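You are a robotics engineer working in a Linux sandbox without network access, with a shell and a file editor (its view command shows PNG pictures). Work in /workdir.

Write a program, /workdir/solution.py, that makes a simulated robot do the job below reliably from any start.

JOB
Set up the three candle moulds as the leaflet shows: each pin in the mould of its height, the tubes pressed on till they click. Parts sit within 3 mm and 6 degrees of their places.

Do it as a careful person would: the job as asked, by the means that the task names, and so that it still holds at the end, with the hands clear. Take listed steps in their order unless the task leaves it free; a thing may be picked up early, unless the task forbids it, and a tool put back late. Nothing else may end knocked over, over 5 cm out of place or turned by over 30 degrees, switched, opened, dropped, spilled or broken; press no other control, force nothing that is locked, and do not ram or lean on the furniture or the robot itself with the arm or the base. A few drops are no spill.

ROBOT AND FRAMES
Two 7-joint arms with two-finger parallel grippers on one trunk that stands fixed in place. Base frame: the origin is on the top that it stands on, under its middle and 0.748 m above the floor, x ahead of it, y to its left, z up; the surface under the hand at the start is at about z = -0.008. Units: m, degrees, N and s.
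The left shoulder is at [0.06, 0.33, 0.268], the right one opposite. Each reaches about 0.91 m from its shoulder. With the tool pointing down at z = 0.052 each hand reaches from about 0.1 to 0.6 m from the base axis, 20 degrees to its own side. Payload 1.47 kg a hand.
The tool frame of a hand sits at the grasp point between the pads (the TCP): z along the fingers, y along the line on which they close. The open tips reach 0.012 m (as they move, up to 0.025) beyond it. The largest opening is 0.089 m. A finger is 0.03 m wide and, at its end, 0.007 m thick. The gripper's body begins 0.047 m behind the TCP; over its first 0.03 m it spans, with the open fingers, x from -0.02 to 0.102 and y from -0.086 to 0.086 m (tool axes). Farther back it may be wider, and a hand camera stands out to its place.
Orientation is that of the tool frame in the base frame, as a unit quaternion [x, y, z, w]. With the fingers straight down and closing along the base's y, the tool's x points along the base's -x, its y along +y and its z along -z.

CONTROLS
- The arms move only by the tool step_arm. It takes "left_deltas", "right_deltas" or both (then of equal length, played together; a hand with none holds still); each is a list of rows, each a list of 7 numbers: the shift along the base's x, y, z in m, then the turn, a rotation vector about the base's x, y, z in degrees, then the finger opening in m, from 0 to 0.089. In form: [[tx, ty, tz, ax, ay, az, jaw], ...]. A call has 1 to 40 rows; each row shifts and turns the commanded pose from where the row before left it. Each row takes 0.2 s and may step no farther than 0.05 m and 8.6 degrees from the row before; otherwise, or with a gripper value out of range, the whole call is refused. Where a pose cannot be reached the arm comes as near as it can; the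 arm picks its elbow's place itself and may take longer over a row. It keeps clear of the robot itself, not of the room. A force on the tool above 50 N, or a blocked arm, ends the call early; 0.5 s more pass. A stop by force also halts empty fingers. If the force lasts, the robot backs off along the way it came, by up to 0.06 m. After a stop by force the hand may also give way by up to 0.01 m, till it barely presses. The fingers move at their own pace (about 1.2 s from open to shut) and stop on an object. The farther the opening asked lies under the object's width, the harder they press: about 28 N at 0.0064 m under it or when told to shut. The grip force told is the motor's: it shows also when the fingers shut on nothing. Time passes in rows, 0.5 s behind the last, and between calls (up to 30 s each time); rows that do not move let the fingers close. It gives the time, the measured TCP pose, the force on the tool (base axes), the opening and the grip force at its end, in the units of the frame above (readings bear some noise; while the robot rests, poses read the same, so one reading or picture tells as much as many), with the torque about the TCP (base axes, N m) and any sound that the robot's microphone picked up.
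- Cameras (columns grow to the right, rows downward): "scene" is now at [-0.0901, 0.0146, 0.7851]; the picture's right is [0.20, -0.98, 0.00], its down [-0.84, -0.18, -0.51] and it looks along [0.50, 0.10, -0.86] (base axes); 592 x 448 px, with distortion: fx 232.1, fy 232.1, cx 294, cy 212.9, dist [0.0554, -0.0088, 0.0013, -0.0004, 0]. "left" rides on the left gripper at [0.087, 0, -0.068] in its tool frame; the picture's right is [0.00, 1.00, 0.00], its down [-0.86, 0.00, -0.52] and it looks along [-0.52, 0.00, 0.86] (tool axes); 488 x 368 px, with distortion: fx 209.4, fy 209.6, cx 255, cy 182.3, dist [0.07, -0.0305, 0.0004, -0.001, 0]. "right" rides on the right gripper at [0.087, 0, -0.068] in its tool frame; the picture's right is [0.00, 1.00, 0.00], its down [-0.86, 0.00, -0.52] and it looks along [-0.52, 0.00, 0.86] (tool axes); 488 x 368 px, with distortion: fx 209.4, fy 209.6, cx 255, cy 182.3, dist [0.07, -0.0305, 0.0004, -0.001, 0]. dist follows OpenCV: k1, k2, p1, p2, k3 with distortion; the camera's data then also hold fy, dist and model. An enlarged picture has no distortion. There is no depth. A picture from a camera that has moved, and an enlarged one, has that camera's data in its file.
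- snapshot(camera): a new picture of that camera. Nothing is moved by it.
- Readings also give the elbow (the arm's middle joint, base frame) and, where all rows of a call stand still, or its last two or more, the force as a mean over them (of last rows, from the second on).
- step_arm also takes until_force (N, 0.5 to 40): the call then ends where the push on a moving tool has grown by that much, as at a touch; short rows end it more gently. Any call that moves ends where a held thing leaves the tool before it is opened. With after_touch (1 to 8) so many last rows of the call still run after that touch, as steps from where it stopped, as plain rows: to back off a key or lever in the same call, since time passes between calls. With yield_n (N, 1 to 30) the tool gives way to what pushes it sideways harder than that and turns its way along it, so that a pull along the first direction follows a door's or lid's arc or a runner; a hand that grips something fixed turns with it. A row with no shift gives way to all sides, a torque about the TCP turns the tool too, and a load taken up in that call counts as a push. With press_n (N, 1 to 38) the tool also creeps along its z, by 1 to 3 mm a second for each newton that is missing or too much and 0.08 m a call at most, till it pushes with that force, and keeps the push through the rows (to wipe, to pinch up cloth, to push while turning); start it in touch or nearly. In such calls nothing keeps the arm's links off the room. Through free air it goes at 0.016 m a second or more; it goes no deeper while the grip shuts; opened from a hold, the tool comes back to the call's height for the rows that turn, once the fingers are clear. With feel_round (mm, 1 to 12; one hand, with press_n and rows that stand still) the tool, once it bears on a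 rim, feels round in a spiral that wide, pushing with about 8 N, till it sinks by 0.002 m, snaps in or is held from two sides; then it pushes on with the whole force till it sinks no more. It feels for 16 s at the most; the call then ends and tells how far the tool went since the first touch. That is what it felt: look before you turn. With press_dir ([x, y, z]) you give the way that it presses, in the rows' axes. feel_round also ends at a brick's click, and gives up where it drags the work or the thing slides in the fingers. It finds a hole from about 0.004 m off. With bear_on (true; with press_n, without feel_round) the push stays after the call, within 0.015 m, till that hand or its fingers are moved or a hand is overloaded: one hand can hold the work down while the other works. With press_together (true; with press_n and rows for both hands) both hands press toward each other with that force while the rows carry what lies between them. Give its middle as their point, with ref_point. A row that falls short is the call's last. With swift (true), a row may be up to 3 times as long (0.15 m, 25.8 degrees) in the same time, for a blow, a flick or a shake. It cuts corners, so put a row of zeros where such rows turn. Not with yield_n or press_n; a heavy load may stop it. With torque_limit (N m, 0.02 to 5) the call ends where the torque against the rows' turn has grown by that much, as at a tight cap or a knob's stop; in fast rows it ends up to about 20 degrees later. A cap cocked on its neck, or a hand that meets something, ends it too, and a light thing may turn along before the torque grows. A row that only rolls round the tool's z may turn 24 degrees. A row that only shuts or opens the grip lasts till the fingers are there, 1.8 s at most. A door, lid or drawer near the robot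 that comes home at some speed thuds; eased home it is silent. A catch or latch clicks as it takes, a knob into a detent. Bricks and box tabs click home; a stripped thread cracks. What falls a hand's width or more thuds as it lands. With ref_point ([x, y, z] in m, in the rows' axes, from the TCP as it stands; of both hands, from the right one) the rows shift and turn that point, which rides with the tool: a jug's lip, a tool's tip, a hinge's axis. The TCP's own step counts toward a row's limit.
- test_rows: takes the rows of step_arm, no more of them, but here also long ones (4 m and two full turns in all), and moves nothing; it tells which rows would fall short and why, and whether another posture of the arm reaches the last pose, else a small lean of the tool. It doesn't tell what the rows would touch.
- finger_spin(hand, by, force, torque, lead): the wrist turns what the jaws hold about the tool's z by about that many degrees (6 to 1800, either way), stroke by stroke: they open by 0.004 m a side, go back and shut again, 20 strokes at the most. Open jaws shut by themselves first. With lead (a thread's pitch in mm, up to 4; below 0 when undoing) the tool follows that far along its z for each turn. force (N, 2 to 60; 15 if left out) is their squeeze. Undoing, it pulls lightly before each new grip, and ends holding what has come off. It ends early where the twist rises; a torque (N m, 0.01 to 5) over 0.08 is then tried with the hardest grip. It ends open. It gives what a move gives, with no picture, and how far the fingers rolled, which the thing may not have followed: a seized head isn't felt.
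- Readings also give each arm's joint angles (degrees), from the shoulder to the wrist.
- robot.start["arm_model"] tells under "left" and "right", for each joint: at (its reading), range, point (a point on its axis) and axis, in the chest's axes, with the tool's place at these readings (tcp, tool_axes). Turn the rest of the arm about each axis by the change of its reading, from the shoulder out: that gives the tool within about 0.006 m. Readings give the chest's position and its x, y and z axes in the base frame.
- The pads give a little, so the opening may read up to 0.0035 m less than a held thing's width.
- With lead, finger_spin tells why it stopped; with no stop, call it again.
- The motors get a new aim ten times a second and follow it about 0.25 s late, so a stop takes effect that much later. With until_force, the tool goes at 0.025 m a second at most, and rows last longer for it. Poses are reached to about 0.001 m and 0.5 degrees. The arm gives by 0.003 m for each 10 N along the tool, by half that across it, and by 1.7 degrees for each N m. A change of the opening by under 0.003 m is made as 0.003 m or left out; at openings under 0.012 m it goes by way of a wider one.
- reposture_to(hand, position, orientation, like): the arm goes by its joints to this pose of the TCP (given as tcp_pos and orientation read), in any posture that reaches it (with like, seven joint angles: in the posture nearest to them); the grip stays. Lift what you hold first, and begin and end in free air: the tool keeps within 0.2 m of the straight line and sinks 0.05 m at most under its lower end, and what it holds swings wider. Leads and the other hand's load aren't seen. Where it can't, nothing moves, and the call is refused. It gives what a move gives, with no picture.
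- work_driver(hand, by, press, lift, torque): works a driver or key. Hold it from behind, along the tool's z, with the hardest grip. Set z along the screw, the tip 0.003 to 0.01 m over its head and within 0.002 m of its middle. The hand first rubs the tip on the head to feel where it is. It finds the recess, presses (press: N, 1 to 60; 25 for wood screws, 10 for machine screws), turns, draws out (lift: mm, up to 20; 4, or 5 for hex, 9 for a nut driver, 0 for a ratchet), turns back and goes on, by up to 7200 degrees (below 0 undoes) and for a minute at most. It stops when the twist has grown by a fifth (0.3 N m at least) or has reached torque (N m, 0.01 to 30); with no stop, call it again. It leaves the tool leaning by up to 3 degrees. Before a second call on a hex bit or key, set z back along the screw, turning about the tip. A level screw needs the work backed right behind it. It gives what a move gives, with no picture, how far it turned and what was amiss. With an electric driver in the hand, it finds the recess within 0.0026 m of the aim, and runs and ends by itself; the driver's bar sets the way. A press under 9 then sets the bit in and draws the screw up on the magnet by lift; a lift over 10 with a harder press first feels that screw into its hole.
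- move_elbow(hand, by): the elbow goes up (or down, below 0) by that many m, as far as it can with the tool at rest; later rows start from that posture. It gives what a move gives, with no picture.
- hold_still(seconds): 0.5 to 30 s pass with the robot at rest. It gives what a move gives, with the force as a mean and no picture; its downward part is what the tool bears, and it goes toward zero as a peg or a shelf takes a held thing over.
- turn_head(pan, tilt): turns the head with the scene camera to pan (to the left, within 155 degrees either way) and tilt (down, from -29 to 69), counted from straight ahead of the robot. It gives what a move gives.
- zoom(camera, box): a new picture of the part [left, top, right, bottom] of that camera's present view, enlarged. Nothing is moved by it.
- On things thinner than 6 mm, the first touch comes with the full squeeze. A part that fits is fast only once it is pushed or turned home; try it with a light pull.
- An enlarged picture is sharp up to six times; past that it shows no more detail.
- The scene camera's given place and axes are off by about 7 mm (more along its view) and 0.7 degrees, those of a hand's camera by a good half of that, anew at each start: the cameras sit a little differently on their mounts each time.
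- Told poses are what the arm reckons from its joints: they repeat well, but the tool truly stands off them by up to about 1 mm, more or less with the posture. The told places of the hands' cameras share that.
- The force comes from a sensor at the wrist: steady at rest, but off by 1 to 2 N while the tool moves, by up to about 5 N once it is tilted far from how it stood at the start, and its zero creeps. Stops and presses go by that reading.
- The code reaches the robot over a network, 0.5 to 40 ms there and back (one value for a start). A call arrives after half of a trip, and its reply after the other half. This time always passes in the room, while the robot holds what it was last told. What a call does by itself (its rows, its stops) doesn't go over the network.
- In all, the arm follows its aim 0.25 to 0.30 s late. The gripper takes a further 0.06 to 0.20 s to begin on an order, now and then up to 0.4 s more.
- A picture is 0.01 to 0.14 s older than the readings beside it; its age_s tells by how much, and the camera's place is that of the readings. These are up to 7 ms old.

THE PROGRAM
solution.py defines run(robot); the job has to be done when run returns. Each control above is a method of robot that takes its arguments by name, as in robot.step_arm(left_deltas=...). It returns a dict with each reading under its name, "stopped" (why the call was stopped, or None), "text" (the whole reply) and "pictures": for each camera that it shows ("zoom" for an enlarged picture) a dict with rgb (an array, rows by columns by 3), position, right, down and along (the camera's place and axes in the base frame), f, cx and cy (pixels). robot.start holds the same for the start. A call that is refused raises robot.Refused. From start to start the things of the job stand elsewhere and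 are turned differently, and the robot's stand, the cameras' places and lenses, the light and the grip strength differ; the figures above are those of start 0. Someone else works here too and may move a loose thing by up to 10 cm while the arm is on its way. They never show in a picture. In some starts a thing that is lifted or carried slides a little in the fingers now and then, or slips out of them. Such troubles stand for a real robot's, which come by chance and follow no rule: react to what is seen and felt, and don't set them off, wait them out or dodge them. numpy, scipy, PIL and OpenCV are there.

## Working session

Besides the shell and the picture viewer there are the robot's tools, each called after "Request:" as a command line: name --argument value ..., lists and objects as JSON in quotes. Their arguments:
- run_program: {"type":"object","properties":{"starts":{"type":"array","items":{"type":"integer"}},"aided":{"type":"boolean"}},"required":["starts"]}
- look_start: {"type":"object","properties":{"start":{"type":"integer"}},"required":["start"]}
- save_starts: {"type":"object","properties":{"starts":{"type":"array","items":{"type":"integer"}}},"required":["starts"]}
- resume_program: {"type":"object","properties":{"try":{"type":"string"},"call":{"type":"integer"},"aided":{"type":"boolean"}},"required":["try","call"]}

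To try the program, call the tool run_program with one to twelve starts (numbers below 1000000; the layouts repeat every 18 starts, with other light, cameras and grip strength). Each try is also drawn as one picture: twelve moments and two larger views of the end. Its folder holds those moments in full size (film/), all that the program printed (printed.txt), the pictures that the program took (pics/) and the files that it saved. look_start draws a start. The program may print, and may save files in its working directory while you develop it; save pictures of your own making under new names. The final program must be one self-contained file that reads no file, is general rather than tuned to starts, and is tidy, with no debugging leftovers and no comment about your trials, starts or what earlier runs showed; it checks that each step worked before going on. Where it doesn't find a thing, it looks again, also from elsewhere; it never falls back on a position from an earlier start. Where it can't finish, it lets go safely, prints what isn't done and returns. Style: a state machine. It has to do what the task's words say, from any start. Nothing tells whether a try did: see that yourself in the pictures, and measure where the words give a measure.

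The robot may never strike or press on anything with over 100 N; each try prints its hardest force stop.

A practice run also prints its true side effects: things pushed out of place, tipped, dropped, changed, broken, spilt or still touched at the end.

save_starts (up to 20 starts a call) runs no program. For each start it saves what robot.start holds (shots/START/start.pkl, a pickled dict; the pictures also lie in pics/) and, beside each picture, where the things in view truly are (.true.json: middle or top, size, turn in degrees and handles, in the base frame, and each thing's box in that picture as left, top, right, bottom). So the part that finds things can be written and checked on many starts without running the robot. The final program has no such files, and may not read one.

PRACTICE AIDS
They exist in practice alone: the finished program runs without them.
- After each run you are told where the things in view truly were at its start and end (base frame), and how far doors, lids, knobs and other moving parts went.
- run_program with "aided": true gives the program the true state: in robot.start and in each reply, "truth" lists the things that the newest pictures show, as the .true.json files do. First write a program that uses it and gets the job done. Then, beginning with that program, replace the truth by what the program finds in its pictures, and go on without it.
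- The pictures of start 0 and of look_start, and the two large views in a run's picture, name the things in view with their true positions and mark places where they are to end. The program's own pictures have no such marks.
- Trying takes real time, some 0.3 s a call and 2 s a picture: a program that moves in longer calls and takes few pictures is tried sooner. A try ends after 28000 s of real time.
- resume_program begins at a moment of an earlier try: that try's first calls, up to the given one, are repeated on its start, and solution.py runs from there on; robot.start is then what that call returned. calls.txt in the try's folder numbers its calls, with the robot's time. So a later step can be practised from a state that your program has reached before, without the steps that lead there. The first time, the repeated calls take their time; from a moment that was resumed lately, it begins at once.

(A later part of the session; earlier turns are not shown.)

```bash
cd /workdir && cat build.sh && wc -l src/* && cat src/a_base.py src/b_parts.py
```

```text
#!/bin/sh
# ./build.sh        -> final program ; ./build.sh dev [faults file] -> with logging wrapper
cd /workdir; if [ "$1" = dev ]; then cat src/*.py $2 dev/wrap.py > solution.py; else cat src/*.py > solution.py; fi; python3 -c "import ast;ast.parse(open('solution.py').read())"
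   86 src/a_base.py
  192 src/b_parts.py
  357 src/c_vision.py
  235 src/d_arm.py
  227 src/e_bench.py
  522 src/f_job.py
 1619 total
"""Sets up three candle moulds on their plate: plugs, pins, tubes, caps.

The parts are found by matching their outlines to the edges in the hand
cameras' pictures. A state machine takes one part after the other from where
it lies to its place, and looks again before and after every contact.
"""
import copy
import enum
import functools
import itertools
from typing import NamedTuple

import cv2
import numpy as np
from scipy.spatial import cKDTree
from scipy.spatial.transform import Rotation

MM = 0.001
UP = np.array([0.0, 0.0, 1.0])


# ---------------------------------------------------------------- geometry

def length(v):
    return float(np.linalg.norm(v))


def unit(v):
    return np.asarray(v, float) / max(length(v), 1e-12)


def flat(v):
    """The level part of a vector."""
    return np.asarray(v, float) * [1, 1, 0]


def turn(axis, degrees):
    """The matrix of a turn about an axis."""
    return cv2.Rodrigues(unit(axis) * np.radians(degrees))[0]


def rotation_vector(matrix):
    return Rotation.from_matrix(matrix).as_rotvec()


def angle(a, b):
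    """The angle between two vectors, in degrees."""
    return float(np.degrees(np.arccos(np.clip(unit(a) @ unit(b), -1, 1))))


def turn_between(first, second):
    """The turn from one set of axes to another, as a rotation vector in degrees."""
    return np.degrees(rotation_vector(second @ first.T))


def swing(a, b):
    """The shortest turn that takes direction a to direction b."""
    return turn(np.cross(a, b), angle(a, b))


def heading(v):
    return float(np.degrees(np.arctan2(v[1], v[0])))


def wrap(degrees, period=360.0):
    return (degrees + period / 2) % period - period / 2


def attitude(yaw, lean=0.0):
    """Axes whose z leans from upright towards the heading yaw."""
    return turn(UP, yaw) @ turn([0, 1, 0], lean)


def pointing_down(yaw, tilt=0.0):
    """Tool axes with the camera's side towards yaw; a tilt raises that side."""
    return turn(UP, yaw) @ turn([1, 0, 0], 180) @ turn([0, 1, 0], tilt)


def grid(*axes):
    """All combinations of the values given for each coordinate, one a row."""
    return np.stack(np.meshgrid(*axes, indexing="ij"), -1).reshape(-1, len(axes)).astype(float)


def steps(low, high, step):
    """Even steps from low to high, none longer than step."""
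    return np.linspace(low, high, int(np.ceil(abs(high - low) / step - 1e-9)) + 1)


# ------------------------------------------------------------------- parts

KINDS = ("plug", "pin", "tube", "cap")
SIZES = ("small", "medium", "large")
RED, YELLOW, TEAL, GREY, BROWN = range(5)

# Proportions of the kit in mm; its scale is measured on the plate.
TUBE_RADIUS = (17.0, 20.0, 23.0)
TUBE_LENGTH = (50.0, 65.0, 80.0)
RING_PITCH = 92.0
PLATE_HALF = (140.0, 45.0)
PLATE_THICKNESS = 10.0


def circle(radius, height, count):
    a = np.linspace(0, 2 * np.pi, count, endpoint=False)
    return np.c_[radius * np.cos(a), radius * np.sin(a), np.full(count, height)]


def straight_edges(bars):
    """Points and tangents along straight edges, each given by its two ends."""
    points, tangents = np.zeros((0, 3)), np.zeros((0, 3))
    for start, end in np.array(bars, float):
        along = np.linspace(start, end, int(np.linalg.norm(end - start) ** 0.6) + 2)[1:-1]
        points = np.vstack([points, along])
        tangents = np.vstack([tangents, np.tile(unit(end - start), (len(along), 1))])
    return points, tangents


class Shape:
    """A turned part, with its foot at the origin and z as its axis. Measures are given in mm.

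    solids: (inner radius, outer radius, bottom, top) of the rings that it is made of.
    rims: (radius, height) of its round edges.
    bars: the ends of its straight edges.
    """

    def __init__(self, colour, solids, rims, bars=()):
        self.solids = np.array(solids, float) * MM
        self.radius, self.height = self.solids[:, 1].max(), self.solids[:, 3].max()
        rounds = np.vstack([circle(radius, z, int(1.6 * radius) + 4) for radius, z in rims])
        points, tangents = straight_edges(bars)
        self.points = np.vstack([rounds, points]) * MM
        self.tangents = np.vstack([np.cross(UP, rounds) / np.hypot(*rounds.T[:2])[:, None], tangents])
        self.walls = np.array([(outer, z) for _, outer, bottom, top in solids if top - bottom > 3.5
                               for z in steps(bottom + 1.5, top - 1.5, 3.5)]) * MM
        self.paint = np.vstack([circle((inner + outer) / 2, z, 6) for inner, outer, bottom, top in solids
                                for z in steps(bottom + 1, top - 1, 20)[1:]]) * MM
        self.colours = np.full(len(self.paint), colour)
        self.hull = np.vstack([circle(outer, z, int(outer) + 3) for _, outer, bottom, top in solids
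                               for z in steps(bottom, top, 7)]) * MM

    def outline(self, eye):
        """Points and tangents of the edges that show from the eye."""
        radius, z = np.tile(self.walls, (2, 1)).T
        spread = np.arccos(np.clip(radius / (np.hypot(eye[0], eye[1]) + 1e-9), 0, 1))
        a = np.arctan2(eye[1], eye[0]) + spread * np.repeat([1, -1], len(self.walls))
        sides = np.c_[radius * np.cos(a), radius * np.sin(a), z][spread > 0.3]
        points = np.vstack([self.points, sides])
        tangents = np.vstack([self.tangents, np.tile(UP, (len(sides), 1))])
        shown = ~self.hides(points, eye, -0.3 * MM)
        return points[shown], tangents[shown]

    def hides(self, points, eye, margin):
        """Which points the part, grown by the margin, hides from the eye."""
        inner, outer, bottom, top = (self.solids + np.array([-1, 1, -1, 1]) * margin).T[:, :, None]
        ray = eye - points + 1e-9
        ends = np.array([bottom - points[:, 2], top - points[:, 2]]) / ray[:, 2]
        enter, leave = np.clip(np.sort(ends, axis=0), 0, 1)
        a, b = (ray[:, :2] ** 2).sum(1), (ray[:, :2] * points[:, :2]).sum(1)
        along = np.array([np.clip(-b / a, enter, leave), enter, leave])
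        radii = np.sqrt(np.abs(a * along ** 2 + 2 * b * along + (points[:, :2] ** 2).sum(1)))
        return ((leave > enter) & (radii[0] < outer) & (radii.max(0) > inner)).any(0)


class PlateShape:
    """The plate with its three rings: origin in the middle of its top, x towards the large ring."""

    def __init__(self):
        ends = np.array([(1, 1, 0), (1, -1, 0), (-1, -1, 0), (-1, 1, 0)]) * [*PLATE_HALF, 0]
        points, tangents = straight_edges([(ends[i - 1], ends[i]) for i in range(4)])
        self.border = points * MM, tangents
        self.seats = np.outer([-1, 0, 1], [RING_PITCH * MM, 0, 0])
        self.rings = [shape_of("ring", size) for size in range(3)]
        self.paint = np.vstack([ring.paint + seat for ring, seat in zip(self.rings, self.seats)])
        self.colours = np.concatenate([ring.colours for ring in self.rings])
        self.hull = grid(*(steps(-half, half, 6) for half in PLATE_HALF), [0]) * MM
        self.radius, self.height = PLATE_HALF[0] * MM, 0.0

    def outline(self, eye):
        edges = [self.border]
        for ring, seat in zip(self.rings, self.seats):
            points, tangents = ring.outline(eye - seat)
            edges.append((points + seat, tangents))
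        return [np.vstack(rows) for rows in zip(*edges)]


@functools.lru_cache(maxsize=None)
def shape_of(kind, size):
    r, tall = TUBE_RADIUS[size], TUBE_LENGTH[size]
    if kind == "plug":
        return Shape(size, [(0, r + 2.9, 0, 7), (0, r - 2.3, 7, 18.4), (0, r - 5, 18.4, 21.4)],
                     [(r + 2.9, 1), (r + 2.9, 6.8), (r - 2.3, 8), (r - 2.3, 18.3), (r - 5, 21.4), (3.7, 21.4)])
    if kind == "pin":
        return Shape(GREY, [(0, 2, 0, tall + 16)], [(1.2, 0), (1.2, tall + 16)])
    if kind == "tube":
        return Shape(GREY, [(r - 2, r, 0, tall)], [(r, 0.5), (r - 2, 0), (r, tall - 0.5), (r - 2, tall)])
    if kind == "cap":
        return Shape(size, [(r + 0.7, r + 3.7, 0, 8), (r - 2.3, r + 3.7, 8, 12), (2.4, 7.4, 8, 14)],
                     [(r + 3.7, 0.2), (r + 0.7, 0), (r + 3.7, 11.7), (r - 2.3, 12), (r - 2.3, 8),
                      (7.4, 13.8), (7.4, 8), (2.4, 14)],
                     [((x * 7, y, 12), (x * (r - 2), y, 12)) for x in (-1, 1) for y in (-3, 3)])
    if kind == "stand":
        return Shape(BROWN, [(0, 11, 0, 16)], [(11, 0), (11, 16)])
    if kind == "ring":
        return Shape(size, [(r + 3.5, r + 8, 0, 4.3), (r + 5.5, r + 8, 4.3, 6)],
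                     [(r + 8, 0.4), (r + 8, 5.6), (r + 3.5, 4.3), (r + 3.5, 0)])
    return PlateShape()


class Thing:
    """A part of the kit at the place where it is believed to be."""

    def __init__(self, kind, size, foot, axes, scale):
        self.kind, self.size, self.scale = kind, size, scale
        self.foot, self.axes = np.array(foot, float), axes
        self.shape = shape_of(kind, size)
        self.score = 0.0

    def __str__(self):
        return f"{SIZES[self.size]} {self.kind}"

    @property
    def key(self):
        return self.kind, self.size

    @property
    def axis(self):
        return self.axes[:, 2]

    @property
    def radius(self):
        return self.shape.radius * self.scale

    @property
    def height(self):
        return self.shape.height * self.scale

    @property
    def middle(self):
        return self.foot + self.axis * self.height / 2

    @property
    def top(self):
        return self.foot + self.axis * self.height

    @property
    def hull(self):
        return self.to_world(self.shape.hull)

    @property
    def lies(self):
        """Whether it is on its side."""
        return abs(self.axis[2]) < 0.75

    def to_world(self, points):
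        return self.foot + self.scale * np.asarray(points) @ self.axes.T

    def to_own(self, points):
        return (points - self.foot) @ self.axes / self.scale

    def moved(self, shift=0.0, rotation=np.eye(3), about=None):
        """A copy that is turned about a point (its middle if none is given), then shifted."""
        about = self.middle if about is None else about
        other = copy.copy(self)
        other.foot, other.axes = about + rotation @ (self.foot - about) + shift, rotation @ self.axes
        return other

    def facing(self, direction):
        """If both ends of the part are alike, the one towards the direction is taken as its top."""
        if self.kind in ("pin", "tube") and self.axis @ direction < 0:
            return self.moved(0, turn(self.axes[:, 0], 180))
        return self

    def outline(self, eye):
        points, tangents = self.shape.outline(self.to_own(eye))
        return self.to_world(points), tangents @ self.axes.T

    def hides(self, points, eye):
        return self.shape.hides(self.to_own(points), self.to_own(eye), 0.3 * MM)
```

```bash
cd /workdir && cat src/c_vision.py
```

```text
# ------------------------------------------------------------------ gripper

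FULL_OPENING = 0.089

# Low and high corners, in tool axes, of boxes round the gripper's body, its camera and the wrist.
BODY_BOXES = np.array([[[-40, -65, -160], [40, 65, -60]], [[20, -50, -130], [115, 50, -47]],
                       [[-50, -50, -300], [50, 50, -150]]]) * MM


class Pose(NamedTuple):
    """The place and the axes of a tool."""

    tcp: np.ndarray
    axes: np.ndarray

    def shifted(self, shift):
        return Pose(self.tcp + shift, self.axes)

    def backed(self, distance):
        return self.shifted(-distance * self.axes[:, 2])

    def no_lower(self, height):
        return self.shifted(UP * max(height - self.tcp[2], 0))

    def rolled(self, degrees):
        return Pose(self.tcp, self.axes @ turn(UP, degrees))

    def to_world(self, thing):
        return thing.moved(self.tcp, self.axes, np.zeros(3))

    def to_tool(self, thing):
        return thing.moved(-self.tcp, self.axes.T, self.tcp)


def finger_reach(jaw):
    """How far the fingertips stand out beyond the TCP; their linkage swings on an arc."""
    return np.sqrt(0.055 ** 2 - (jaw / 2 - 0.009) ** 2) - 0.030


def finger_boxes(jaw):
    """Low and high corners, in tool axes, of boxes round the fingers."""
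    boxes = np.array([[[-15, 0, -45], [15, 7, 0]], [[-15, 0, -45], [15, 14, -9]],
                      [[-16, 0, -64], [16, 30, -42]], [[-18, 8, -100], [18, 56, -56]]]) * MM
    boxes += [0, jaw / 2, finger_reach(jaw)]
    return np.vstack([boxes, np.sort(boxes * [1, -1, 1], axis=1)])


def corners(box):
    return grid(*box.T)


# ------------------------------------------------------------------- seeing

DIRECTIONS = 12
FIXED = 1e-9


def ramp(value, low, high):
    return np.clip((value - low) / (high - low), 0, 1)


def find_edges(rgb):
    """Sub-pixel places and normal angles of a picture's sharp edges."""
    image = rgb.astype(np.float32)
    level = cv2.GaussianBlur(image, (0, 0), 4) + 40
    image = cv2.GaussianBlur(image, (0, 0), 1.1)
    du, dv = (cv2.Sobel(image, -1, *order, scale=1 / 8) / level for order in ((1, 0), (0, 1)))
    straight, diagonal = (du * du - dv * dv).mean(2), (2 * du * dv).mean(2)
    normal, strength = np.arctan2(diagonal, straight) / 2, np.sqrt(np.hypot(straight, diagonal))
    rows, columns = np.indices(strength.shape, dtype=np.float32)
    cos, sin = np.cos(normal), np.sin(normal)
    far_back, back, ahead, far_ahead = (cv2.remap(strength, columns + t * cos, rows + t * sin, cv2.INTER_LINEAR)
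                                        for t in (-3, -1, 1, 3))
    grain = max(2.5 * np.percentile(strength, 35), 0.005)
    crest = (strength > back) & (strength >= ahead) & (strength - np.minimum(far_back, far_ahead) > grain)
    _, chain, stats, _ = cv2.connectedComponentsWithStats(crest.astype(np.uint8))
    crest &= stats[chain, cv2.CC_STAT_AREA] >= 6
    offset = 0.5 * (back - ahead)[crest] / (back + ahead - 2 * strength - 1e-9)[crest]
    return np.c_[columns[crest] + offset * cos[crest], rows[crest] + offset * sin[crest]], normal[crest]


def find_colours(rgb):
    """For each colour of the kit, how well each pixel goes with it (0 to 1)."""
    r, g, b = np.log(cv2.blur(rgb.astype(np.float32), (3, 3)) + 8).transpose(2, 0, 1)
    warm, blue = r - g, b - g
    red = ramp(warm + 0.3 * blue, 0.2, 0.4)
    yellow = ramp(-blue, 0.35, 0.55) * (1 - red)
    teal = ramp(-warm, 0.13, 0.28)
    grey = (1 - red) * (1 - teal) * ramp(blue, -0.65, -0.4)
    brown = ramp(warm - 0.5 * blue, 0.15, 0.3) * (1 - red) * ramp(blue, -0.8, -0.6)
    return np.array([red, yellow, teal, grey, brown])


def edge_keys(pixels, normals):
    """Coordinates in which edges are near each other if both their places and their ways are."""
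    return np.c_[pixels, 8 * np.cos(2 * normals), 8 * np.sin(2 * normals)]


class View:
    """An enlarged picture of a hand's camera, with its edges and colours."""

    def __init__(self, picture, mount_error, pose, jaw):
        self.rgb = np.asarray(picture["rgb"])
        self.focal, self.centre = picture["f"], np.array([picture["cx"], picture["cy"]])
        self.told_eye = np.array(picture["position"])
        self.told_axes = Rotation.from_matrix(np.c_[picture["right"], picture["down"], picture["along"]]).as_matrix()
        self.correct(mount_error)
        self.free = np.zeros(self.rgb.shape[:2], np.uint8)
        self.free[3:-3, 3:-3] = 1
        for box in finger_boxes(jaw) + [[-0.7 * MM], [0.7 * MM]]:
            pixels = self.project(pose.tcp + corners(box) @ pose.axes.T)[0]
            cv2.fillConvexPoly(self.free, cv2.convexHull(pixels.round().astype(np.int32)), 0)
        self.edges, self.normals = find_edges(self.rgb)
        self.tree = cKDTree(edge_keys(self.edges, self.normals))
        self.colours = find_colours(self.rgb)

    def correct(self, mount_error):
        """Allows for the camera's shift and turn on its mount, given in its own axes."""
        self.eye = self.told_eye + self.told_axes @ mount_error[:3]
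        self.axes = self.told_axes @ cv2.Rodrigues(mount_error[3:])[0]

    def distances(self):
        """For each direction, the pixels from every point to the next edge that runs that way."""
        maps = []
        rows, columns = self.cells(self.edges)
        for index in range(DIRECTIONS):
            near = np.abs(wrap(np.degrees(self.normals) - 180 * index / DIRECTIONS, 180)) < 18
            blank = np.ones_like(self.free)
            blank[rows[near], columns[near]] = 0
            maps.append(cv2.distanceTransform(blank, cv2.DIST_L2, 3))
        return np.array(maps)

    def project(self, points):
        """The pixels of points, and the size of a pixel at their distance."""
        local = (points - self.eye) @ self.axes
        pixel = np.maximum(local[..., 2], 0.01) / self.focal
        return local[..., :2] / pixel[..., None] + self.centre, pixel

    def cells(self, pixels):
        height, width = self.free.shape
        whole = (pixels + 0.5).astype(int)
        return np.clip(whole[..., 1], 0, height - 1), np.clip(whole[..., 0], 0, width - 1)

    def shows(self, points):
        return self.free[self.cells(self.project(points)[0])] > 0

    def unhidden(self, points, others):
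        clear = np.ones(len(points), bool)
        for other in others:
            clear &= ~other.hides(points, self.eye)
        return clear

    def trace(self, points, tangents):
        """Pixels, normal angles and pixel sizes of points on edges."""
        pixels, size = self.project(points)
        way = self.project(points + 0.1 * MM * tangents)[0] - pixels
        return pixels, np.arctan2(way[:, 0], -way[:, 1]), size

    def match(self, points, tangents, tolerance):
        """Pairs points on edges with the picture's edges.

        Gives how well each one is met (0 to 1), how far its edge lies off across
        its way (m), and the direction in space that this is measured along.
        """
        pixels, normals, size = self.trace(points, tangents)
        distance, index = self.tree.query(edge_keys(pixels, normals))
        across = np.c_[np.cos(normals), np.sin(normals)]
        offset = ((np.vstack([self.edges, self.centre])[index] - pixels) * across).sum(1) * size
        slope = np.c_[across, -((pixels - self.centre) * across).sum(1) / self.focal] @ self.axes.T
        return np.exp(-(np.maximum(distance - 0.7, 0) / np.maximum(tolerance / size, 1.3)) ** 2), offset, slope

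    def visible_outline(self, thing, others):
        points, tangents = thing.outline(self.eye)
        seen = self.shows(points) & self.unhidden(points, others)
        return points[seen], tangents[seen]

    def scan(self, thing, shifts, tolerance, others):
        """Sums and counts of edge and colour agreement for the thing at each of the shifts."""
        origin, size = self.project(thing.middle)
        offsets = (self.project(thing.middle + shifts)[0] - origin)[:, None]
        points, tangents = thing.outline(self.eye)
        chosen = np.flatnonzero(self.unhidden(points, others))[::1 + len(points) // 90]
        pixels, normals, _ = self.trace(points[chosen], tangents[chosen])
        ways = np.round(normals / np.pi * DIRECTIONS).astype(int) % DIRECTIONS
        edge_cells = self.cells(pixels + offsets)
        spots = thing.to_world(thing.shape.paint)
        clear = self.unhidden(spots, others)
        paint_cells = self.cells(self.project(spots[clear])[0] + offsets)
        edges = np.maximum(1 - (self.distances[(ways, *edge_cells)] / max(tolerance / size, 2)) ** 2, 0)
        paint = self.colours[(thing.shape.colours[clear], *paint_cells)]
        edge_free, paint_free = self.free[edge_cells], self.free[paint_cells]
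        return np.array([(edges * edge_free).sum(1), edge_free.sum(1), (paint * paint_free).sum(1), paint_free.sum(1)])


def rating(edges, edge_count, paint, paint_count):
    """How well a thing is seen (0 to 1), from sums and counts of edge and colour agreement."""
    return edges / (edge_count + 8) * ramp((paint + 1) / (paint_count + 1), 0.15, 0.7)


def rate(thing, views, others=()):
    totals = np.zeros(4)
    for view in views:
        met = view.match(*view.visible_outline(thing, others), 0.7 * MM)[0]
        paint = thing.to_world(thing.shape.paint)
        seen = view.shows(paint) & view.unhidden(paint, others)
        painted = view.colours[(thing.shape.colours, *view.cells(view.project(paint)[0]))][seen]
        totals += met.sum(), len(met), painted.sum(), len(painted)
    return float(rating(*totals))


def freedom(shift, tilt, scale=FIXED, axes=np.eye(3)):
    """How firmly a fit holds to its first guess: spreads in mm and degrees along the axes, and of the scale."""
    firmness = np.eye(7) / scale ** 2
    firmness[:3, :3] = axes / np.square(np.multiply(shift, MM)) @ axes.T
    firmness[3:6, 3:6] = axes / np.square(np.radians(tilt)) @ axes.T
    return firmness


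def fit(thing, views, firmness, reach, others=(), pivot=None, mount_error=None):
    """The thing, moved till its outline lies on the edges that are within reach.

    With a mount error, that is fitted as well, in place.
    """
    prior = np.diag(np.repeat([0, 1 / 0.005 ** 2, 1 / 0.01 ** 2], [7, 3, 3]))
    prior[:7, :7] = firmness
    count = 7 if mount_error is None else 13
    pivot = thing.middle if pivot is None else pivot
    change = np.zeros(13)
    for tolerance in np.geomspace(reach, 0.5 * MM, 7 if mount_error is None else 24):
        normal, pull = prior.copy(), -prior @ change
        for view in views:
            points, tangents = view.visible_outline(thing, others)
            met, offset, slope = view.match(points, tangents, tolerance)
            weight = met / ((0.5 * MM) ** 2 + view.project(points)[1] ** 2 + tolerance ** 2)
            lever = points - pivot
            effect = np.c_[slope, np.cross(lever, slope), (lever * slope).sum(1),
                           -slope @ view.axes, np.cross(slope, points - view.eye) @ view.axes]
            normal += effect.T @ (effect * weight[:, None])
            pull += effect.T @ (offset * weight)
        step = np.linalg.solve(normal[:count, :count], pull[:count])
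        change[:count] += step
        thing = thing.moved(step[:3] + step[6] * (thing.foot - pivot), cv2.Rodrigues(step[3:6])[0], pivot)
        thing.scale *= 1 + step[6]
        pivot = pivot + step[:3]
        if mount_error is not None:
            mount_error += step[7:]
            for view in views:
                view.correct(mount_error)
    thing.score = rate(thing, views, others)
    return thing


def search(guesses, shifts, views, spacing, firmness, others=(), tries=4):
    """Fits of the most promising of the guesses at the shifts, best first."""
    leads = []
    for guess in guesses:
        totals = sum((view.scan(guess, shifts, 1.1 * spacing, others) for view in views), np.zeros((4, len(shifts))))
        scores = rating(*totals)
        leads.append((scores.max(), guess.moved(shifts[scores.argmax()])))
    tried = []
    for _, lead in sorted(leads, key=lambda pair: -pair[0]):
        ends = lead.hull[::7]
        if all(np.abs(ends - other.hull[::7]).max() > 1.5 * spacing for other in tried):
            tried.append(lead)
        if len(tried) == tries:
            break
    return sorted((fit(lead, views, firmness, spacing, others) for lead in tried), key=lambda thing: -thing.score)


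def level_shifts(reach, spacing):
    return grid(steps(-reach, reach, spacing), steps(-reach, reach, spacing), [0])


# --------------------------------------------------------------- searching

TILE = 0.08
RESTING = freedom((20, 20, 4), (6, 6, 30))
UPRIGHT = freedom((20, 20, 2), (FIXED, FIXED, 30))

# The ways in which each kind may lie on a level top, as (heading, lean).
REST_POSES = {
    "plug": [(0, 0), (0, 180)] + [(yaw, 114) for yaw in range(0, 360, 24)],
    "pin": [(yaw, 90) for yaw in range(0, 180, 6)],
    "tube": [(0, 0)] + [(yaw, 90) for yaw in range(0, 180, 10)],
    "cap": [(yaw, lean) for yaw in range(0, 180, 20) for lean in (0, 90, 180)],
    "stand": [(0, 0)],
    "ring": [(0, 0)],
}


def laid_down(kind, size, scale, spot, axes):
    """A part with its middle over the spot and its lowest point level with it."""
    thing = Thing(kind, size, np.zeros(3), axes, scale)
    return thing.moved(spot - flat(thing.middle) - UP * thing.hull[:, 2].min())


def sweep(kind, size, scale, spots, views, others=(), tries=8):
    """Fits of a part that lies in the tile round any of the spots, best first."""
    poses = [laid_down(kind, size, scale, 0, attitude(*pose)) for pose in REST_POSES[kind]]
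    guesses = [pose.moved(spot) for spot in spots for pose in poses]
    firmness = RESTING if kind in KINDS else UPRIGHT
    found = search(guesses, level_shifts(TILE / 2, 4 * MM), views, 4 * MM, firmness, (), tries)
    for thing in found:
        thing.score = rate(thing, views, others)
    return sorted(found, key=lambda thing: -thing.score)


def tiles(centre, reach):
    return centre + level_shifts(reach - TILE / 2, TILE)


def find_plate(views, centre, scale=None):
    """The plate that best joins two rings of different colours, or None."""
    rings = [ring for size in range(3) for ring in sweep("ring", size, scale or 1.0, tiles(centre, 0.32), views, tries=4)]
    firmness = freedom((20, 20, 1), (FIXED, FIXED, 5), FIXED if scale else 0.05)
    plates = []
    for first, second in itertools.combinations(rings, 2):
        pitch = flat(second.foot - first.foot) / max(second.size - first.size, FIXED)
        measured = np.linalg.norm(pitch) / (RING_PITCH * MM)
        if 0.82 < measured < 1.18:
            middle = flat(first.foot + pitch * (1 - first.size)) + UP * centre[2]
            plates.append(fit(Thing("plate", 0, middle, attitude(heading(pitch)), scale or measured), views, firmness, 5 * MM))
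    return max((plate for plate in plates if plate.score > 0.3), key=lambda plate: plate.score, default=None)


def end_contrast(pin, views, others, top=True):
    """How plainly the pin's sides show just short of one end and not beyond it (-1 to 1)."""
    shares = []
    for start in (-13, 2):
        beyond = (start + np.arange(11)) * MM
        axis_points = pin.top + np.outer(beyond, pin.axis) if top else pin.foot - np.outer(beyond, pin.axis)
        met, weight = 0.0, 2.0
        for view in views:
            sideways = np.cross(unit(view.eye - axis_points[5]), pin.axis)
            points = np.vstack([axis_points + side * pin.radius * unit(sideways) for side in (1, -1)])
            points = points[view.shows(points) & view.unhidden(points, others)]
            met += sideways @ sideways * view.match(points, pin.axis, 0.7 * MM)[0].sum()
            weight += sideways @ sideways * len(points)
        shares.append(met / weight)
    return shares[0] - shares[1]


def standing_pins(foot, scale, views, others):
    """The three lengths of pin, fitted to one that stands on this foot and scored by how its top end shows."""
    upright = Thing("pin", 0, foot, np.eye(3), scale)
    guesses = [upright.moved(0, cv2.Rodrigues(np.radians(lean))[0], foot) for lean in level_shifts(4, 2)]
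    firmness = freedom((1, 1, FIXED), (2, 2, FIXED))
    best = max(guesses, key=lambda guess: rating(*sum(view.scan(guess, np.zeros((1, 3)), 2 * MM, others) for view in views)))
    pins = []
    for size in range(3):
        best = fit(Thing("pin", size, best.foot, best.axes, scale), views, firmness, (2 - size / 2) * MM, others, foot)
        best.score = end_contrast(best, views, others)
        pins.append(best)
    return pins
```

```bash
cd /workdir && cat src/d_arm.py
```

```text
# --------------------------------------------------------------------- arms

class Trouble(Exception):
    """A step has not worked out."""


class OutOfReach(Trouble):
    """The arm cannot take a pose."""


# The usual posture, then two with the wrist turned over, which reach close to the arm's own column.
POSTURES = np.radians([[0, 0, 0, 120, 0, 57, 0], [46, -20, -35, 160, 155, -40, 0], [-46, -20, 35, 160, -155, -40, 0]])


class Arm:
    """The kinematics of one arm."""

    def __init__(self, start, side):
        model, chest = start["arm_model"][side], np.array(start["chest position"])
        self.home = np.radians(model["at"])
        self.limits = np.radians(np.add(model["range"], np.outer([6, 6, 6, 3, 6, 6, 12], [1, -1]))).T
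        self.points = model["point"] + chest
        self.directions = [unit(axis) for axis in model["axis"]]
        self.tool = Pose(model["tcp"] + chest, np.transpose(model["tool_axes"]))
        self.shoulder = self.points[0]

    def azimuth(self, point):
        return heading(point - self.shoulder)

    def forward(self, joints):
        """The tool's pose, and how it shifts and turns with each joint."""
        rotation, shift, points, directions = np.eye(3), np.zeros(3), [], []
        for direction, point, change in zip(self.directions, self.points, joints - self.home):
            points.append(rotation @ point + shift)
            directions.append(rotation @ direction)
            own = cv2.Rodrigues(direction * change)[0]
            rotation, shift = rotation @ own, shift + rotation @ (point - own @ point)
        pose = Pose(rotation @ self.tool.tcp + shift, rotation @ self.tool.axes)
        return pose, np.c_[np.cross(directions, pose.tcp - points), directions].T

    def settle(self, pose, joints, kept):
        """Joint angles near the given ones that reach the pose, changing the kept joints least; or None."""
        wanted, weights = joints, np.repeat([1, 0.3], 3)
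        for count in range(60):
            reached, rates = self.forward(joints)
            rates = rates * weights[:, None]
            error = np.r_[pose.tcp - reached.tcp, rotation_vector(pose.axes @ reached.axes.T)] * weights
            damping = 1e-3 if count < 15 else 1e-5
            step = np.linalg.solve(rates.T @ rates + damping * np.diag(kept + 1),
                                   rates.T @ error + damping * kept * (wanted - joints))
            joints = np.clip(joints + step / max(np.abs(step).max() / 0.4, 1), *self.limits)
            if count > 15 and np.abs(step).max() < 1e-3:
                break
        return joints if length(error) < MM else None

    def solve(self, pose, posture):
        """Joint angles that reach the pose in one of the postures, or None."""
        sense = self.directions[0][2]
        joints = posture.copy()
        joints[0] += sense * np.radians(self.azimuth(pose.backed(0.25).tcp))
        twist = self.forward(joints)[0].axes.T @ pose.axes
        joints[6] = sense * np.arctan2(twist[1, 0] - twist[0, 1], twist[0, 0] + twist[1, 1])
        return self.settle(pose, joints, np.array([0, 0, posture[4] == 0, 0, 1, 0, 0]))

    def postures(self, *poses):
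        """The postures in which all the poses are reached; the wrist is turned over only where it has to be."""
        def serves(posture, roll=0):
            return all(self.solve(pose.rolled(roll), posture) is not None for pose in poses)

        if serves(POSTURES[0]):
            return [POSTURES[0]]
        if length(flat(poses[0].tcp - self.shoulder)) > 0.25 or serves(POSTURES[0], 180):
            return []
        return list(filter(serves, POSTURES[1:]))


class Hand:
    """One arm's gripper and camera."""

    def __init__(self, robot, side):
        self.robot, self.side = robot, side
        self.outward = 1 if side == "left" else -1
        self.arm = Arm(robot.start, side)
        self.jaw, self.parked = FULL_OPENING, False
        self.held, self.held_width = None, 0.0
        self.clicks = 0
        self.read(robot.start)
        self.lens = robot.start["pictures"][side]
        self.eye = (self.lens["position"] - self.pose.tcp) @ self.pose.axes
        self.eye_axes = self.pose.axes.T @ np.c_[self.lens["right"], self.lens["down"], self.lens["along"]]
        self.mount_error = np.zeros(6)

    def read(self, reply):
        tcp, orientation, joints, force = (np.array(reply[f"{self.side}_{name}"], float)
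                                           for name in ("tcp_pos", "orientation", "joint angles", "wrist_force"))
        self.pose = Pose(tcp, Rotation.from_quat(orientation).as_matrix())
        self.joints, self.force = np.radians(joints), force
        self.width, self.squeeze = reply[f"{self.side}_grip_width"], reply[f"{self.side}_gripper_force"]
        self.stopped = reply["stopped"] or ""
        self.listen(reply)

    def listen(self, reply):
        self.clicks += any(sound in str(reply.get("heard")) for sound in ("snap", "click"))

    @property
    def load(self):
        """The held part, in the base frame."""
        return self.pose.to_world(self.held)

    def boxes(self, jaw=None):
        """Boxes, in tool axes, round the gripper and what it holds."""
        load = [[self.held.hull.min(0), self.held.hull.max(0)]] if self.held else np.zeros((0, 2, 3))
        return np.vstack([finger_boxes(self.width if jaw is None else jaw), BODY_BOXES, load])

    def look(self, point, span):
        """An enlarged picture that takes in about the span round the point."""
        lens = self.lens
        ray = ((point - self.pose.tcp) @ self.pose.axes - self.eye) @ self.eye_axes
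        height, width = lens["rgb"].shape[:2]
        last = np.array([width - 1, height - 1])
        half = np.clip(span / ray[2] * lens["f"] / height, 1 / 6, 0.9) * last / 2
        middle = np.clip(lens["f"] * ray[:2] / ray[2] + [lens["cx"], lens["cy"]], half, last - half)
        reply = self.robot.zoom(camera=self.side, box=np.r_[middle - half, middle + half].round(1).tolist())
        self.listen(reply)
        return View(reply["pictures"]["zoom"], self.mount_error, self.pose, self.width)

    def viewpoint(self, point, yaw):
        """A pose whose camera looks down on the point from high up on the side given by yaw."""
        axes = pointing_down(yaw, -12)
        return Pose(point + 0.42 * attitude(yaw, 28)[:, 2] - axes @ self.eye, axes)

    def play(self, rows, **options):
        rows = [[*map(float, row), float(self.jaw)] for row in rows]
        reply = self.robot.step_arm(**{f"{self.side}_deltas": rows}, **options)
        self.read(reply)
        if any("out of reach" in name for name in reply):
            raise OutOfReach(f"the {self.side} arm fell short")

    def rows_through(self, poses, pace):
        rows = []
        for first, second in zip([self.pose, *poses], poses):
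            shift, rotation = second.tcp - first.tcp, turn_between(first.axes, second.axes)
            count = int(max(length(shift) / pace, length(rotation) / 8)) + 1
            rows += [np.r_[shift, rotation] / count] * count
        return rows if len(rows) <= 40 else self.rows_through(poses, 1.3 * pace)

    def move(self, *poses, pace=0.03):
        """Goes through the poses in straight lines."""
        self.play(self.rows_through(poses, pace))
        interrupted = self.stopped
        self.check_hold()
        if "left the tool" in interrupted:
            self.play(self.rows_through(poses[-1:], pace))
            interrupted = self.stopped
        if interrupted:
            raise Trouble(f"the {self.side} hand met something")

    def feel(self, *poses, pace=0.004):
        """Goes through the poses slowly, and tells whether it has stopped at a touch."""
        self.play(self.rows_through(poses, pace), until_force=4.0)
        touched = "force" in self.stopped
        self.check_hold()
        return touched

    def swing_to(self, pose, joints):
        """Goes to the pose by the joints, in two legs if need be, and tells whether the robot has done so."""
        halfway = (self.joints + joints) / 2
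        return self.swing(pose, joints) or self.swing(self.arm.forward(halfway)[0], halfway) and self.swing(pose, joints)

    def swing(self, pose, joints):
        try:
            self.read(self.robot.reposture_to(hand=self.side, position=pose.tcp.tolist(), like=np.degrees(joints).tolist(),
                                              orientation=Rotation.from_matrix(pose.axes).as_quat().tolist()))
        except self.robot.Refused:
            return False
        self.check_hold()
        if length(self.pose.tcp - pose.tcp) > 0.01:
            raise Trouble(f"the {self.side} hand stopped on its way")
        return True

    def push(self, force, unloaded, depth):
        """From a touch, pushes down till the force is reached, something clicks or it has sunk by the depth.

        It gives way sideways, and takes the load off again at the end.
        """
        start, clicks, ordered = self.pose.tcp, self.clicks, np.zeros(3)
        for _ in range(24):
            load = self.force - unloaded
            if load[2] > force or self.clicks > clicks or start[2] - self.pose.tcp[2] > depth:
                break
            shift = np.r_[np.clip(0.4 * load[:2], -2, 2), -np.clip(0.7 * (force - load[2]) + 1, 1.5, 3)] * MM
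            self.play([np.r_[shift, 0, 0, 0], np.zeros(6)])
            ordered += shift
        self.play(self.rows_through([self.pose.shifted(self.pose.tcp - start - ordered)], 0.01))
        self.check_hold()

    def set_jaw(self, jaw):
        if abs(jaw - self.jaw) > 0.5 * MM:
            self.jaw = min(jaw, FULL_OPENING)
            self.play([np.zeros(6)])

    def take(self, part, width):
        """Closes the fingers on a part that is this wide between them; plugs are soft and get a light grip."""
        self.set_jaw(width - 8 * MM if part.kind == "plug" else 0.0)
        if not max(width - 4.5 * MM, width / 2) < self.width < width + 2.5 * MM:
            return False
        part = self.pose.to_tool(part).facing([-1, 0, -1])
        self.held = part.moved([0, -part.middle[1], 0], swing(part.axis, part.axis * [1, 0, 1]))
        self.held_width = self.width
        return True

    def release(self):
        self.held = None
        self.set_jaw(self.width + 16 * MM)

    def rest(self):
        """Lets the hand settle, and checks that it still holds its part."""
        self.read(self.robot.hold_still(seconds=0.5))
        self.check_hold()

    def check_hold(self):
        if self.held and (self.squeeze < 3 or "left the tool" in self.stopped):
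            self.read(self.robot.hold_still(seconds=1.5))
        if self.held and self.width < self.held_width - 2.5 * MM:
            raise Dropped(self)


class Dropped(Trouble):
    """A part is no longer between the fingers."""

    def __init__(self, hand):
        super().__init__(f"the {hand.held} slipped out of the {hand.side} hand")
        self.part, hand.held = hand.load, None
```

```bash
cd /workdir && cat src/e_bench.py
```

```text
# -------------------------------------------------------------------- bench

SEEN = 0.25
REGION = 0.2
LEAFLET_HEIGHT = 0.28
TRAY_RIM = 13 * MM


def gaps(boxes, pose, points):
    """The least distance from the points to each of a tool's boxes; below zero inside."""
    local = (points - pose.tcp) @ pose.axes
    beyond = np.maximum(boxes[:, None, 0] - local, local - boxes[:, None, 1])
    return (np.linalg.norm(np.maximum(beyond, 0), axis=2) + np.minimum(beyond.max(2), 0)).min(1)


def apart(first, second):
    """The level distance between the middles of two things."""
    return length(flat(first.middle - second.middle))


def righted(part):
    """The part, made plumb if it nearly is."""
    part = part.facing(UP)
    plumb = UP * np.sign(part.axis[2])
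    if angle(part.axis, plumb) < 6:
        return part.moved(0, swing(part.axis, plumb), part.foot if part.kind == "pin" else None)
    return part


class Bench:
    """What is known of the things on the table."""

    def __init__(self, arms):
        self.plate, self.stands, self.parts, self.mounted = None, [], {}, set()
        self.phantoms = []
        self.table = 0.0
        self.back = 0.35
        posts = [(flat(arm.shoulder), 0.07) for arm in arms] + [([0.03, 0, 0], 0.045)]
        self.posts = np.vstack([circle(radius, z, 24) + foot for foot, radius in posts for z in steps(0, 0.2, 0.02)])

    def things(self, *but):
        return [thing for thing in [*self.parts.values(), *self.stands] if thing not in but]

    def loose(self):
        return [part for key, part in self.parts.items() if key not in self.mounted]

    def obstacles(self, *but):
        return np.vstack([self.posts] + [thing.hull for thing in self.things(*but)])

    def place(self, kind, size):
        """A part where the leaflet shows it."""
        height = {"ring": 0, "plug": 0.5, "pin": 7.5, "tube": 8, "cap": TUBE_LENGTH[size] - 1}[kind] * MM
        plate = self.plate
        return Thing(kind, size, plate.to_world(plate.shape.seats[size] + UP * height), plate.axes, plate.scale)

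    def base(self, kind, size):
        """What a part goes on."""
        return self.place("ring", size) if kind == "plug" else self.parts["tube" if kind == "cap" else "plug", size]

    def sits(self, part):
        """Whether a part is as the leaflet shows it. A pin leans in its plug till the cap is on."""
        place = self.place(*part.key)
        spin = wrap(heading(part.axes[:, 0]) - heading(place.axes[:, 0]), 180) if part.kind == "cap" else 0
        return (length(flat(part.foot - place.foot)) < 6 * MM and abs(part.foot[2] - place.foot[2]) < 3.5 * MM
                and angle(part.axis, UP) < (8 if part.kind == "pin" else 6) and abs(spin) < 4)

    def holders(self):
        """The things that a pin may stand in."""
        return [thing for thing in self.things() if thing.kind in ("stand", "plug") and thing.axis[2] > 0.9]

    def holder(self, part):
        if part.kind == "pin" and not part.lies:
            return next((holder for holder in self.holders() if apart(holder, part) < 0.01), None)
        return None

    def free_holders(self):
        taken = [self.holder(part) for part in self.parts.values()]
        return [holder for holder in self.holders() if holder not in taken]

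    def update(self, old, new):
        """Notes where a thing has been seen; a pin that stands in it goes with it."""
        for key, part in self.parts.items():
            if part is old:
                self.parts[key] = new
            elif part.kind == "pin" and old.kind in ("stand", "plug") and apart(part, old) < 0.01:
                self.parts[key] = part.moved(flat(new.middle - part.foot))
        self.stands = [new if stand is old else stand for stand in self.stands]

    def move_plate(self, plate):
        """Notes where the plate has been seen; what is mounted on it goes with it."""
        for key in self.mounted:
            self.parts[key] = self.parts[key].moved(plate.foot - self.plate.foot, plate.axes @ self.plate.axes.T,
                                                    self.plate.foot)
        self.plate = plate
        self.table = plate.foot[2] - PLATE_THICKNESS * MM * plate.scale

    def sight(self, thing, views, reach=12 * MM, hiding=()):
        """The thing as the views show it near its last place, or None. It takes two views to tell its height."""
        spins = range(-20, 21, 10) if thing.lies else range(-60, 61, 20) if thing.kind == "cap" else [0]
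        guesses = [thing.moved(0, turn(UP, spin)) for spin in spins]
        tilt = FIXED if thing.kind not in KINDS else 3 if thing.lies or len(views) > 1 else 0.5
        firmness = freedom((9, 9, 3 if len(views) > 1 else 0.3), (tilt, tilt, 20))
        best = search(guesses, level_shifts(reach, 3 * MM), views, 3 * MM, firmness, [*self.things(thing), *hiding], tries=2)[0]
        return best if best.score > SEEN else None

    def follow(self, part, views, reach):
        """Looks for a loose part near its last place, and tells whether it is there."""
        anchor = self.holder(part) or part
        seen = self.sight(anchor, views, reach)
        if seen:
            self.update(anchor, seen)
        return seen is not None

    def pins_in(self, holder, views):
        """The lengths of pin that are seen to stand in a holder, the likeliest first."""
        floor = holder.to_world(UP * (7 * MM if holder.kind == "plug" else 0))
        others = [thing for thing in self.things() if self.holder(thing) is not holder]
        pins = standing_pins(floor, holder.scale, views, others)
        return sorted((pin for pin in pins if pin.score > SEEN), key=lambda pin: -pin.score)

    def identify(self, centre, views, keys):
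        """Looks for these parts in the region round the centre."""
        plate, others = self.plate, self.things()
        spots = [*tiles(flat(centre) + UP * (self.table + 2 * MM), REGION),
                 *(spot for spot in plate.to_world(grid(steps(-0.12, 0.12, TILE), [0], [2 * MM]))
                   if length(flat(spot - centre)) < REGION)]
        found = [part for key in keys if key[0] != "pin" for part in sweep(*key, plate.scale, spots, views, others)]
        if any(kind == "pin" for kind, _ in keys):
            self.stands = [stand for stand in self.stands
                           if stand not in self.free_holders() or length(flat(stand.foot - centre)) > REGION]
            for stand in sweep("stand", 0, plate.scale, spots, views):
                if stand.score > 0.6 * SEEN and all(apart(stand, other) > 0.02 for other in self.stands):
                    self.stands.append(stand)
            found += [pin for holder in self.free_holders() for pin in self.pins_in(holder, views)]
        for part in sorted(found, key=lambda part: -part.score):
            lookalikes = [other for other in [*self.parts.values(), *self.phantoms] if other.kind == part.kind]
            if part.kind in ("plug", "cap"):
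                lookalikes += [self.place("ring", part.size), *(other for other in others if other.kind in ("plug", "cap"))]
            double = any(apart(part, other) < max(0.6 * (part.radius + other.radius), 0.01) for other in lookalikes)
            if part.score > SEEN and part.key in keys and part.key not in self.parts and not double:
                self.parts[part.key] = part

    def room_behind(self, boxes, pose):
        """How far the boxes keep from the leaflet and from what else lies behind the work."""
        x, _, z = (pose.tcp + np.vstack([corners(box) for box in boxes]) @ pose.axes.T - UP * self.table).T
        return np.maximum(self.back + 0.7 * z - x, z - LEAFLET_HEIGHT).min()

    def is_clear(self, boxes, poses):
        """Whether the boxes pass well clear of everything in all the poses."""
        obstacles, ends = self.obstacles(), np.vstack([corners(box) for box in boxes])
        return all(pose.tcp[2] + (ends @ pose.axes[2]).min() > self.table + 0.035 and self.room_behind(boxes, pose) > 0
                   and gaps(boxes, pose, obstacles).min() > 0.016 for pose in poses)

    def awkwardness(self, hand, pose, jaw, obstacles):
        """A cost that grows as the hand comes close to things, and a little with its turn."""
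        boxes = np.vstack([finger_boxes(jaw), BODY_BOXES])
        crowding = np.exp(-np.maximum(gaps(boxes, pose, obstacles), -0.02) / (5 * MM))
        return (crowding[:-len(BODY_BOXES)].sum() + 4 * crowding[-len(BODY_BOXES):].sum()
                + 0.5 * np.exp(-self.room_behind(boxes, pose) / 0.015)
                + length(turn_between(hand.pose.axes, pose.axes)) / 3000)


# ------------------------------------------------------------------- grasps

class Grasp(NamedTuple):
    pose: Pose
    width: float
    opening: float


def end_grasp(part, axes, spare=16 * MM):
    """The grasp with these tool axes on the end of the part that faces the tool."""
    by_top = axes[:, 2] @ part.axis < 0
    width = 2 * part.scale * part.shape.solids[1, 1] if part.kind == "plug" and by_top else 2 * part.radius
    depth = 20 * MM if part.kind in ("pin", "tube") else 10.5 * MM * part.scale
    tips = part.top - part.axis * depth if by_top else part.foot + part.axis * depth
    return Grasp(Pose(tips, axes).backed(finger_reach(width)), width, width + spare)


def side_grasp(part, inset, table, spare):
    """The grasp from above on a lying part, near its foot, which leaves its top to the other hand."""
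    width, point = 2 * part.radius, part.foot + part.axis * inset
    tips = point - UP * np.clip(point[2] - table - TRAY_RIM, 4 * MM, 8 * MM)
    return Grasp(Pose(tips, pointing_down(heading(-part.axis))).backed(finger_reach(width)), width, width + spare)


def grasps(part, table):
    """The ways of taking a part from above."""
    part = righted(part)
    spares = np.array([20] if part.kind == "pin" else [16, 11, 6]) * MM
    if not part.lies:
        return [end_grasp(part, pointing_down(yaw), spare) for yaw in range(0, 360, 15) for spare in spares]
    ends = part, part.facing(-part.axis)
    insets = steps(max(part.height - 42 * MM, 5 * MM), 5 * MM, 12 * MM)
    return [side_grasp(end, inset, table, spare) for end in ends for inset in insets for spare in spares]


def difference(first, second):
    """How far two poses are apart, in mm and degrees taken together."""
    return length(first.tcp - second.tcp) / MM + length(turn_between(first.axes, second.axes))


def placing(held, place, axes):
    """The pose, turned as little as may be from the axes, that brings a held part to the place."""
    axes = swing(axes @ held.axis, place.axis) @ axes
    if held.kind == "cap":
        axes = turn(UP, wrap(heading(place.axes[:, 0]) - heading(axes @ held.axes[:, 0]), 180)) @ axes
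    return Pose(place.foot - axes @ held.foot, axes)


def sight_load(hand, view):
    """Corrects, from a view, how the part sits between the hand's fingers."""
    load, (tcp, axes) = hand.load, hand.pose
    pads = tcp + axes[:, 2] * 0.014
    firmness = freedom((2, 0.5, 1.5), (15, 3, 1) if hand.held.lies else (1, 3, 15), axes=axes)
    if load.kind == "pin" and abs((view.eye - tcp) @ axes[:, 1]) < 0.02:
        firmness = freedom((FIXED, 0.5, FIXED), (1, FIXED, FIXED), axes=axes)
    near = fit(load, [view], firmness, 2.5 * MM, pivot=pads)
    if load.kind != "pin":
        guesses = [load.moved(0, turn(axes[:, 1], tilt), pads) for tilt in range(-24, 25, 8)]
        shifts = grid(steps(-12, 12, 3), [0], steps(-6, 15, 3)) * MM @ axes.T
        slid = search(guesses, shifts, [view], 3 * MM, freedom((9, 0.5, 9), (1, 9, 15), axes=axes), tries=2)[0]
        near = slid if slid.score > 1.2 * near.score else near
    if near.score > SEEN:
        hand.held = hand.pose.to_tool(near)
```

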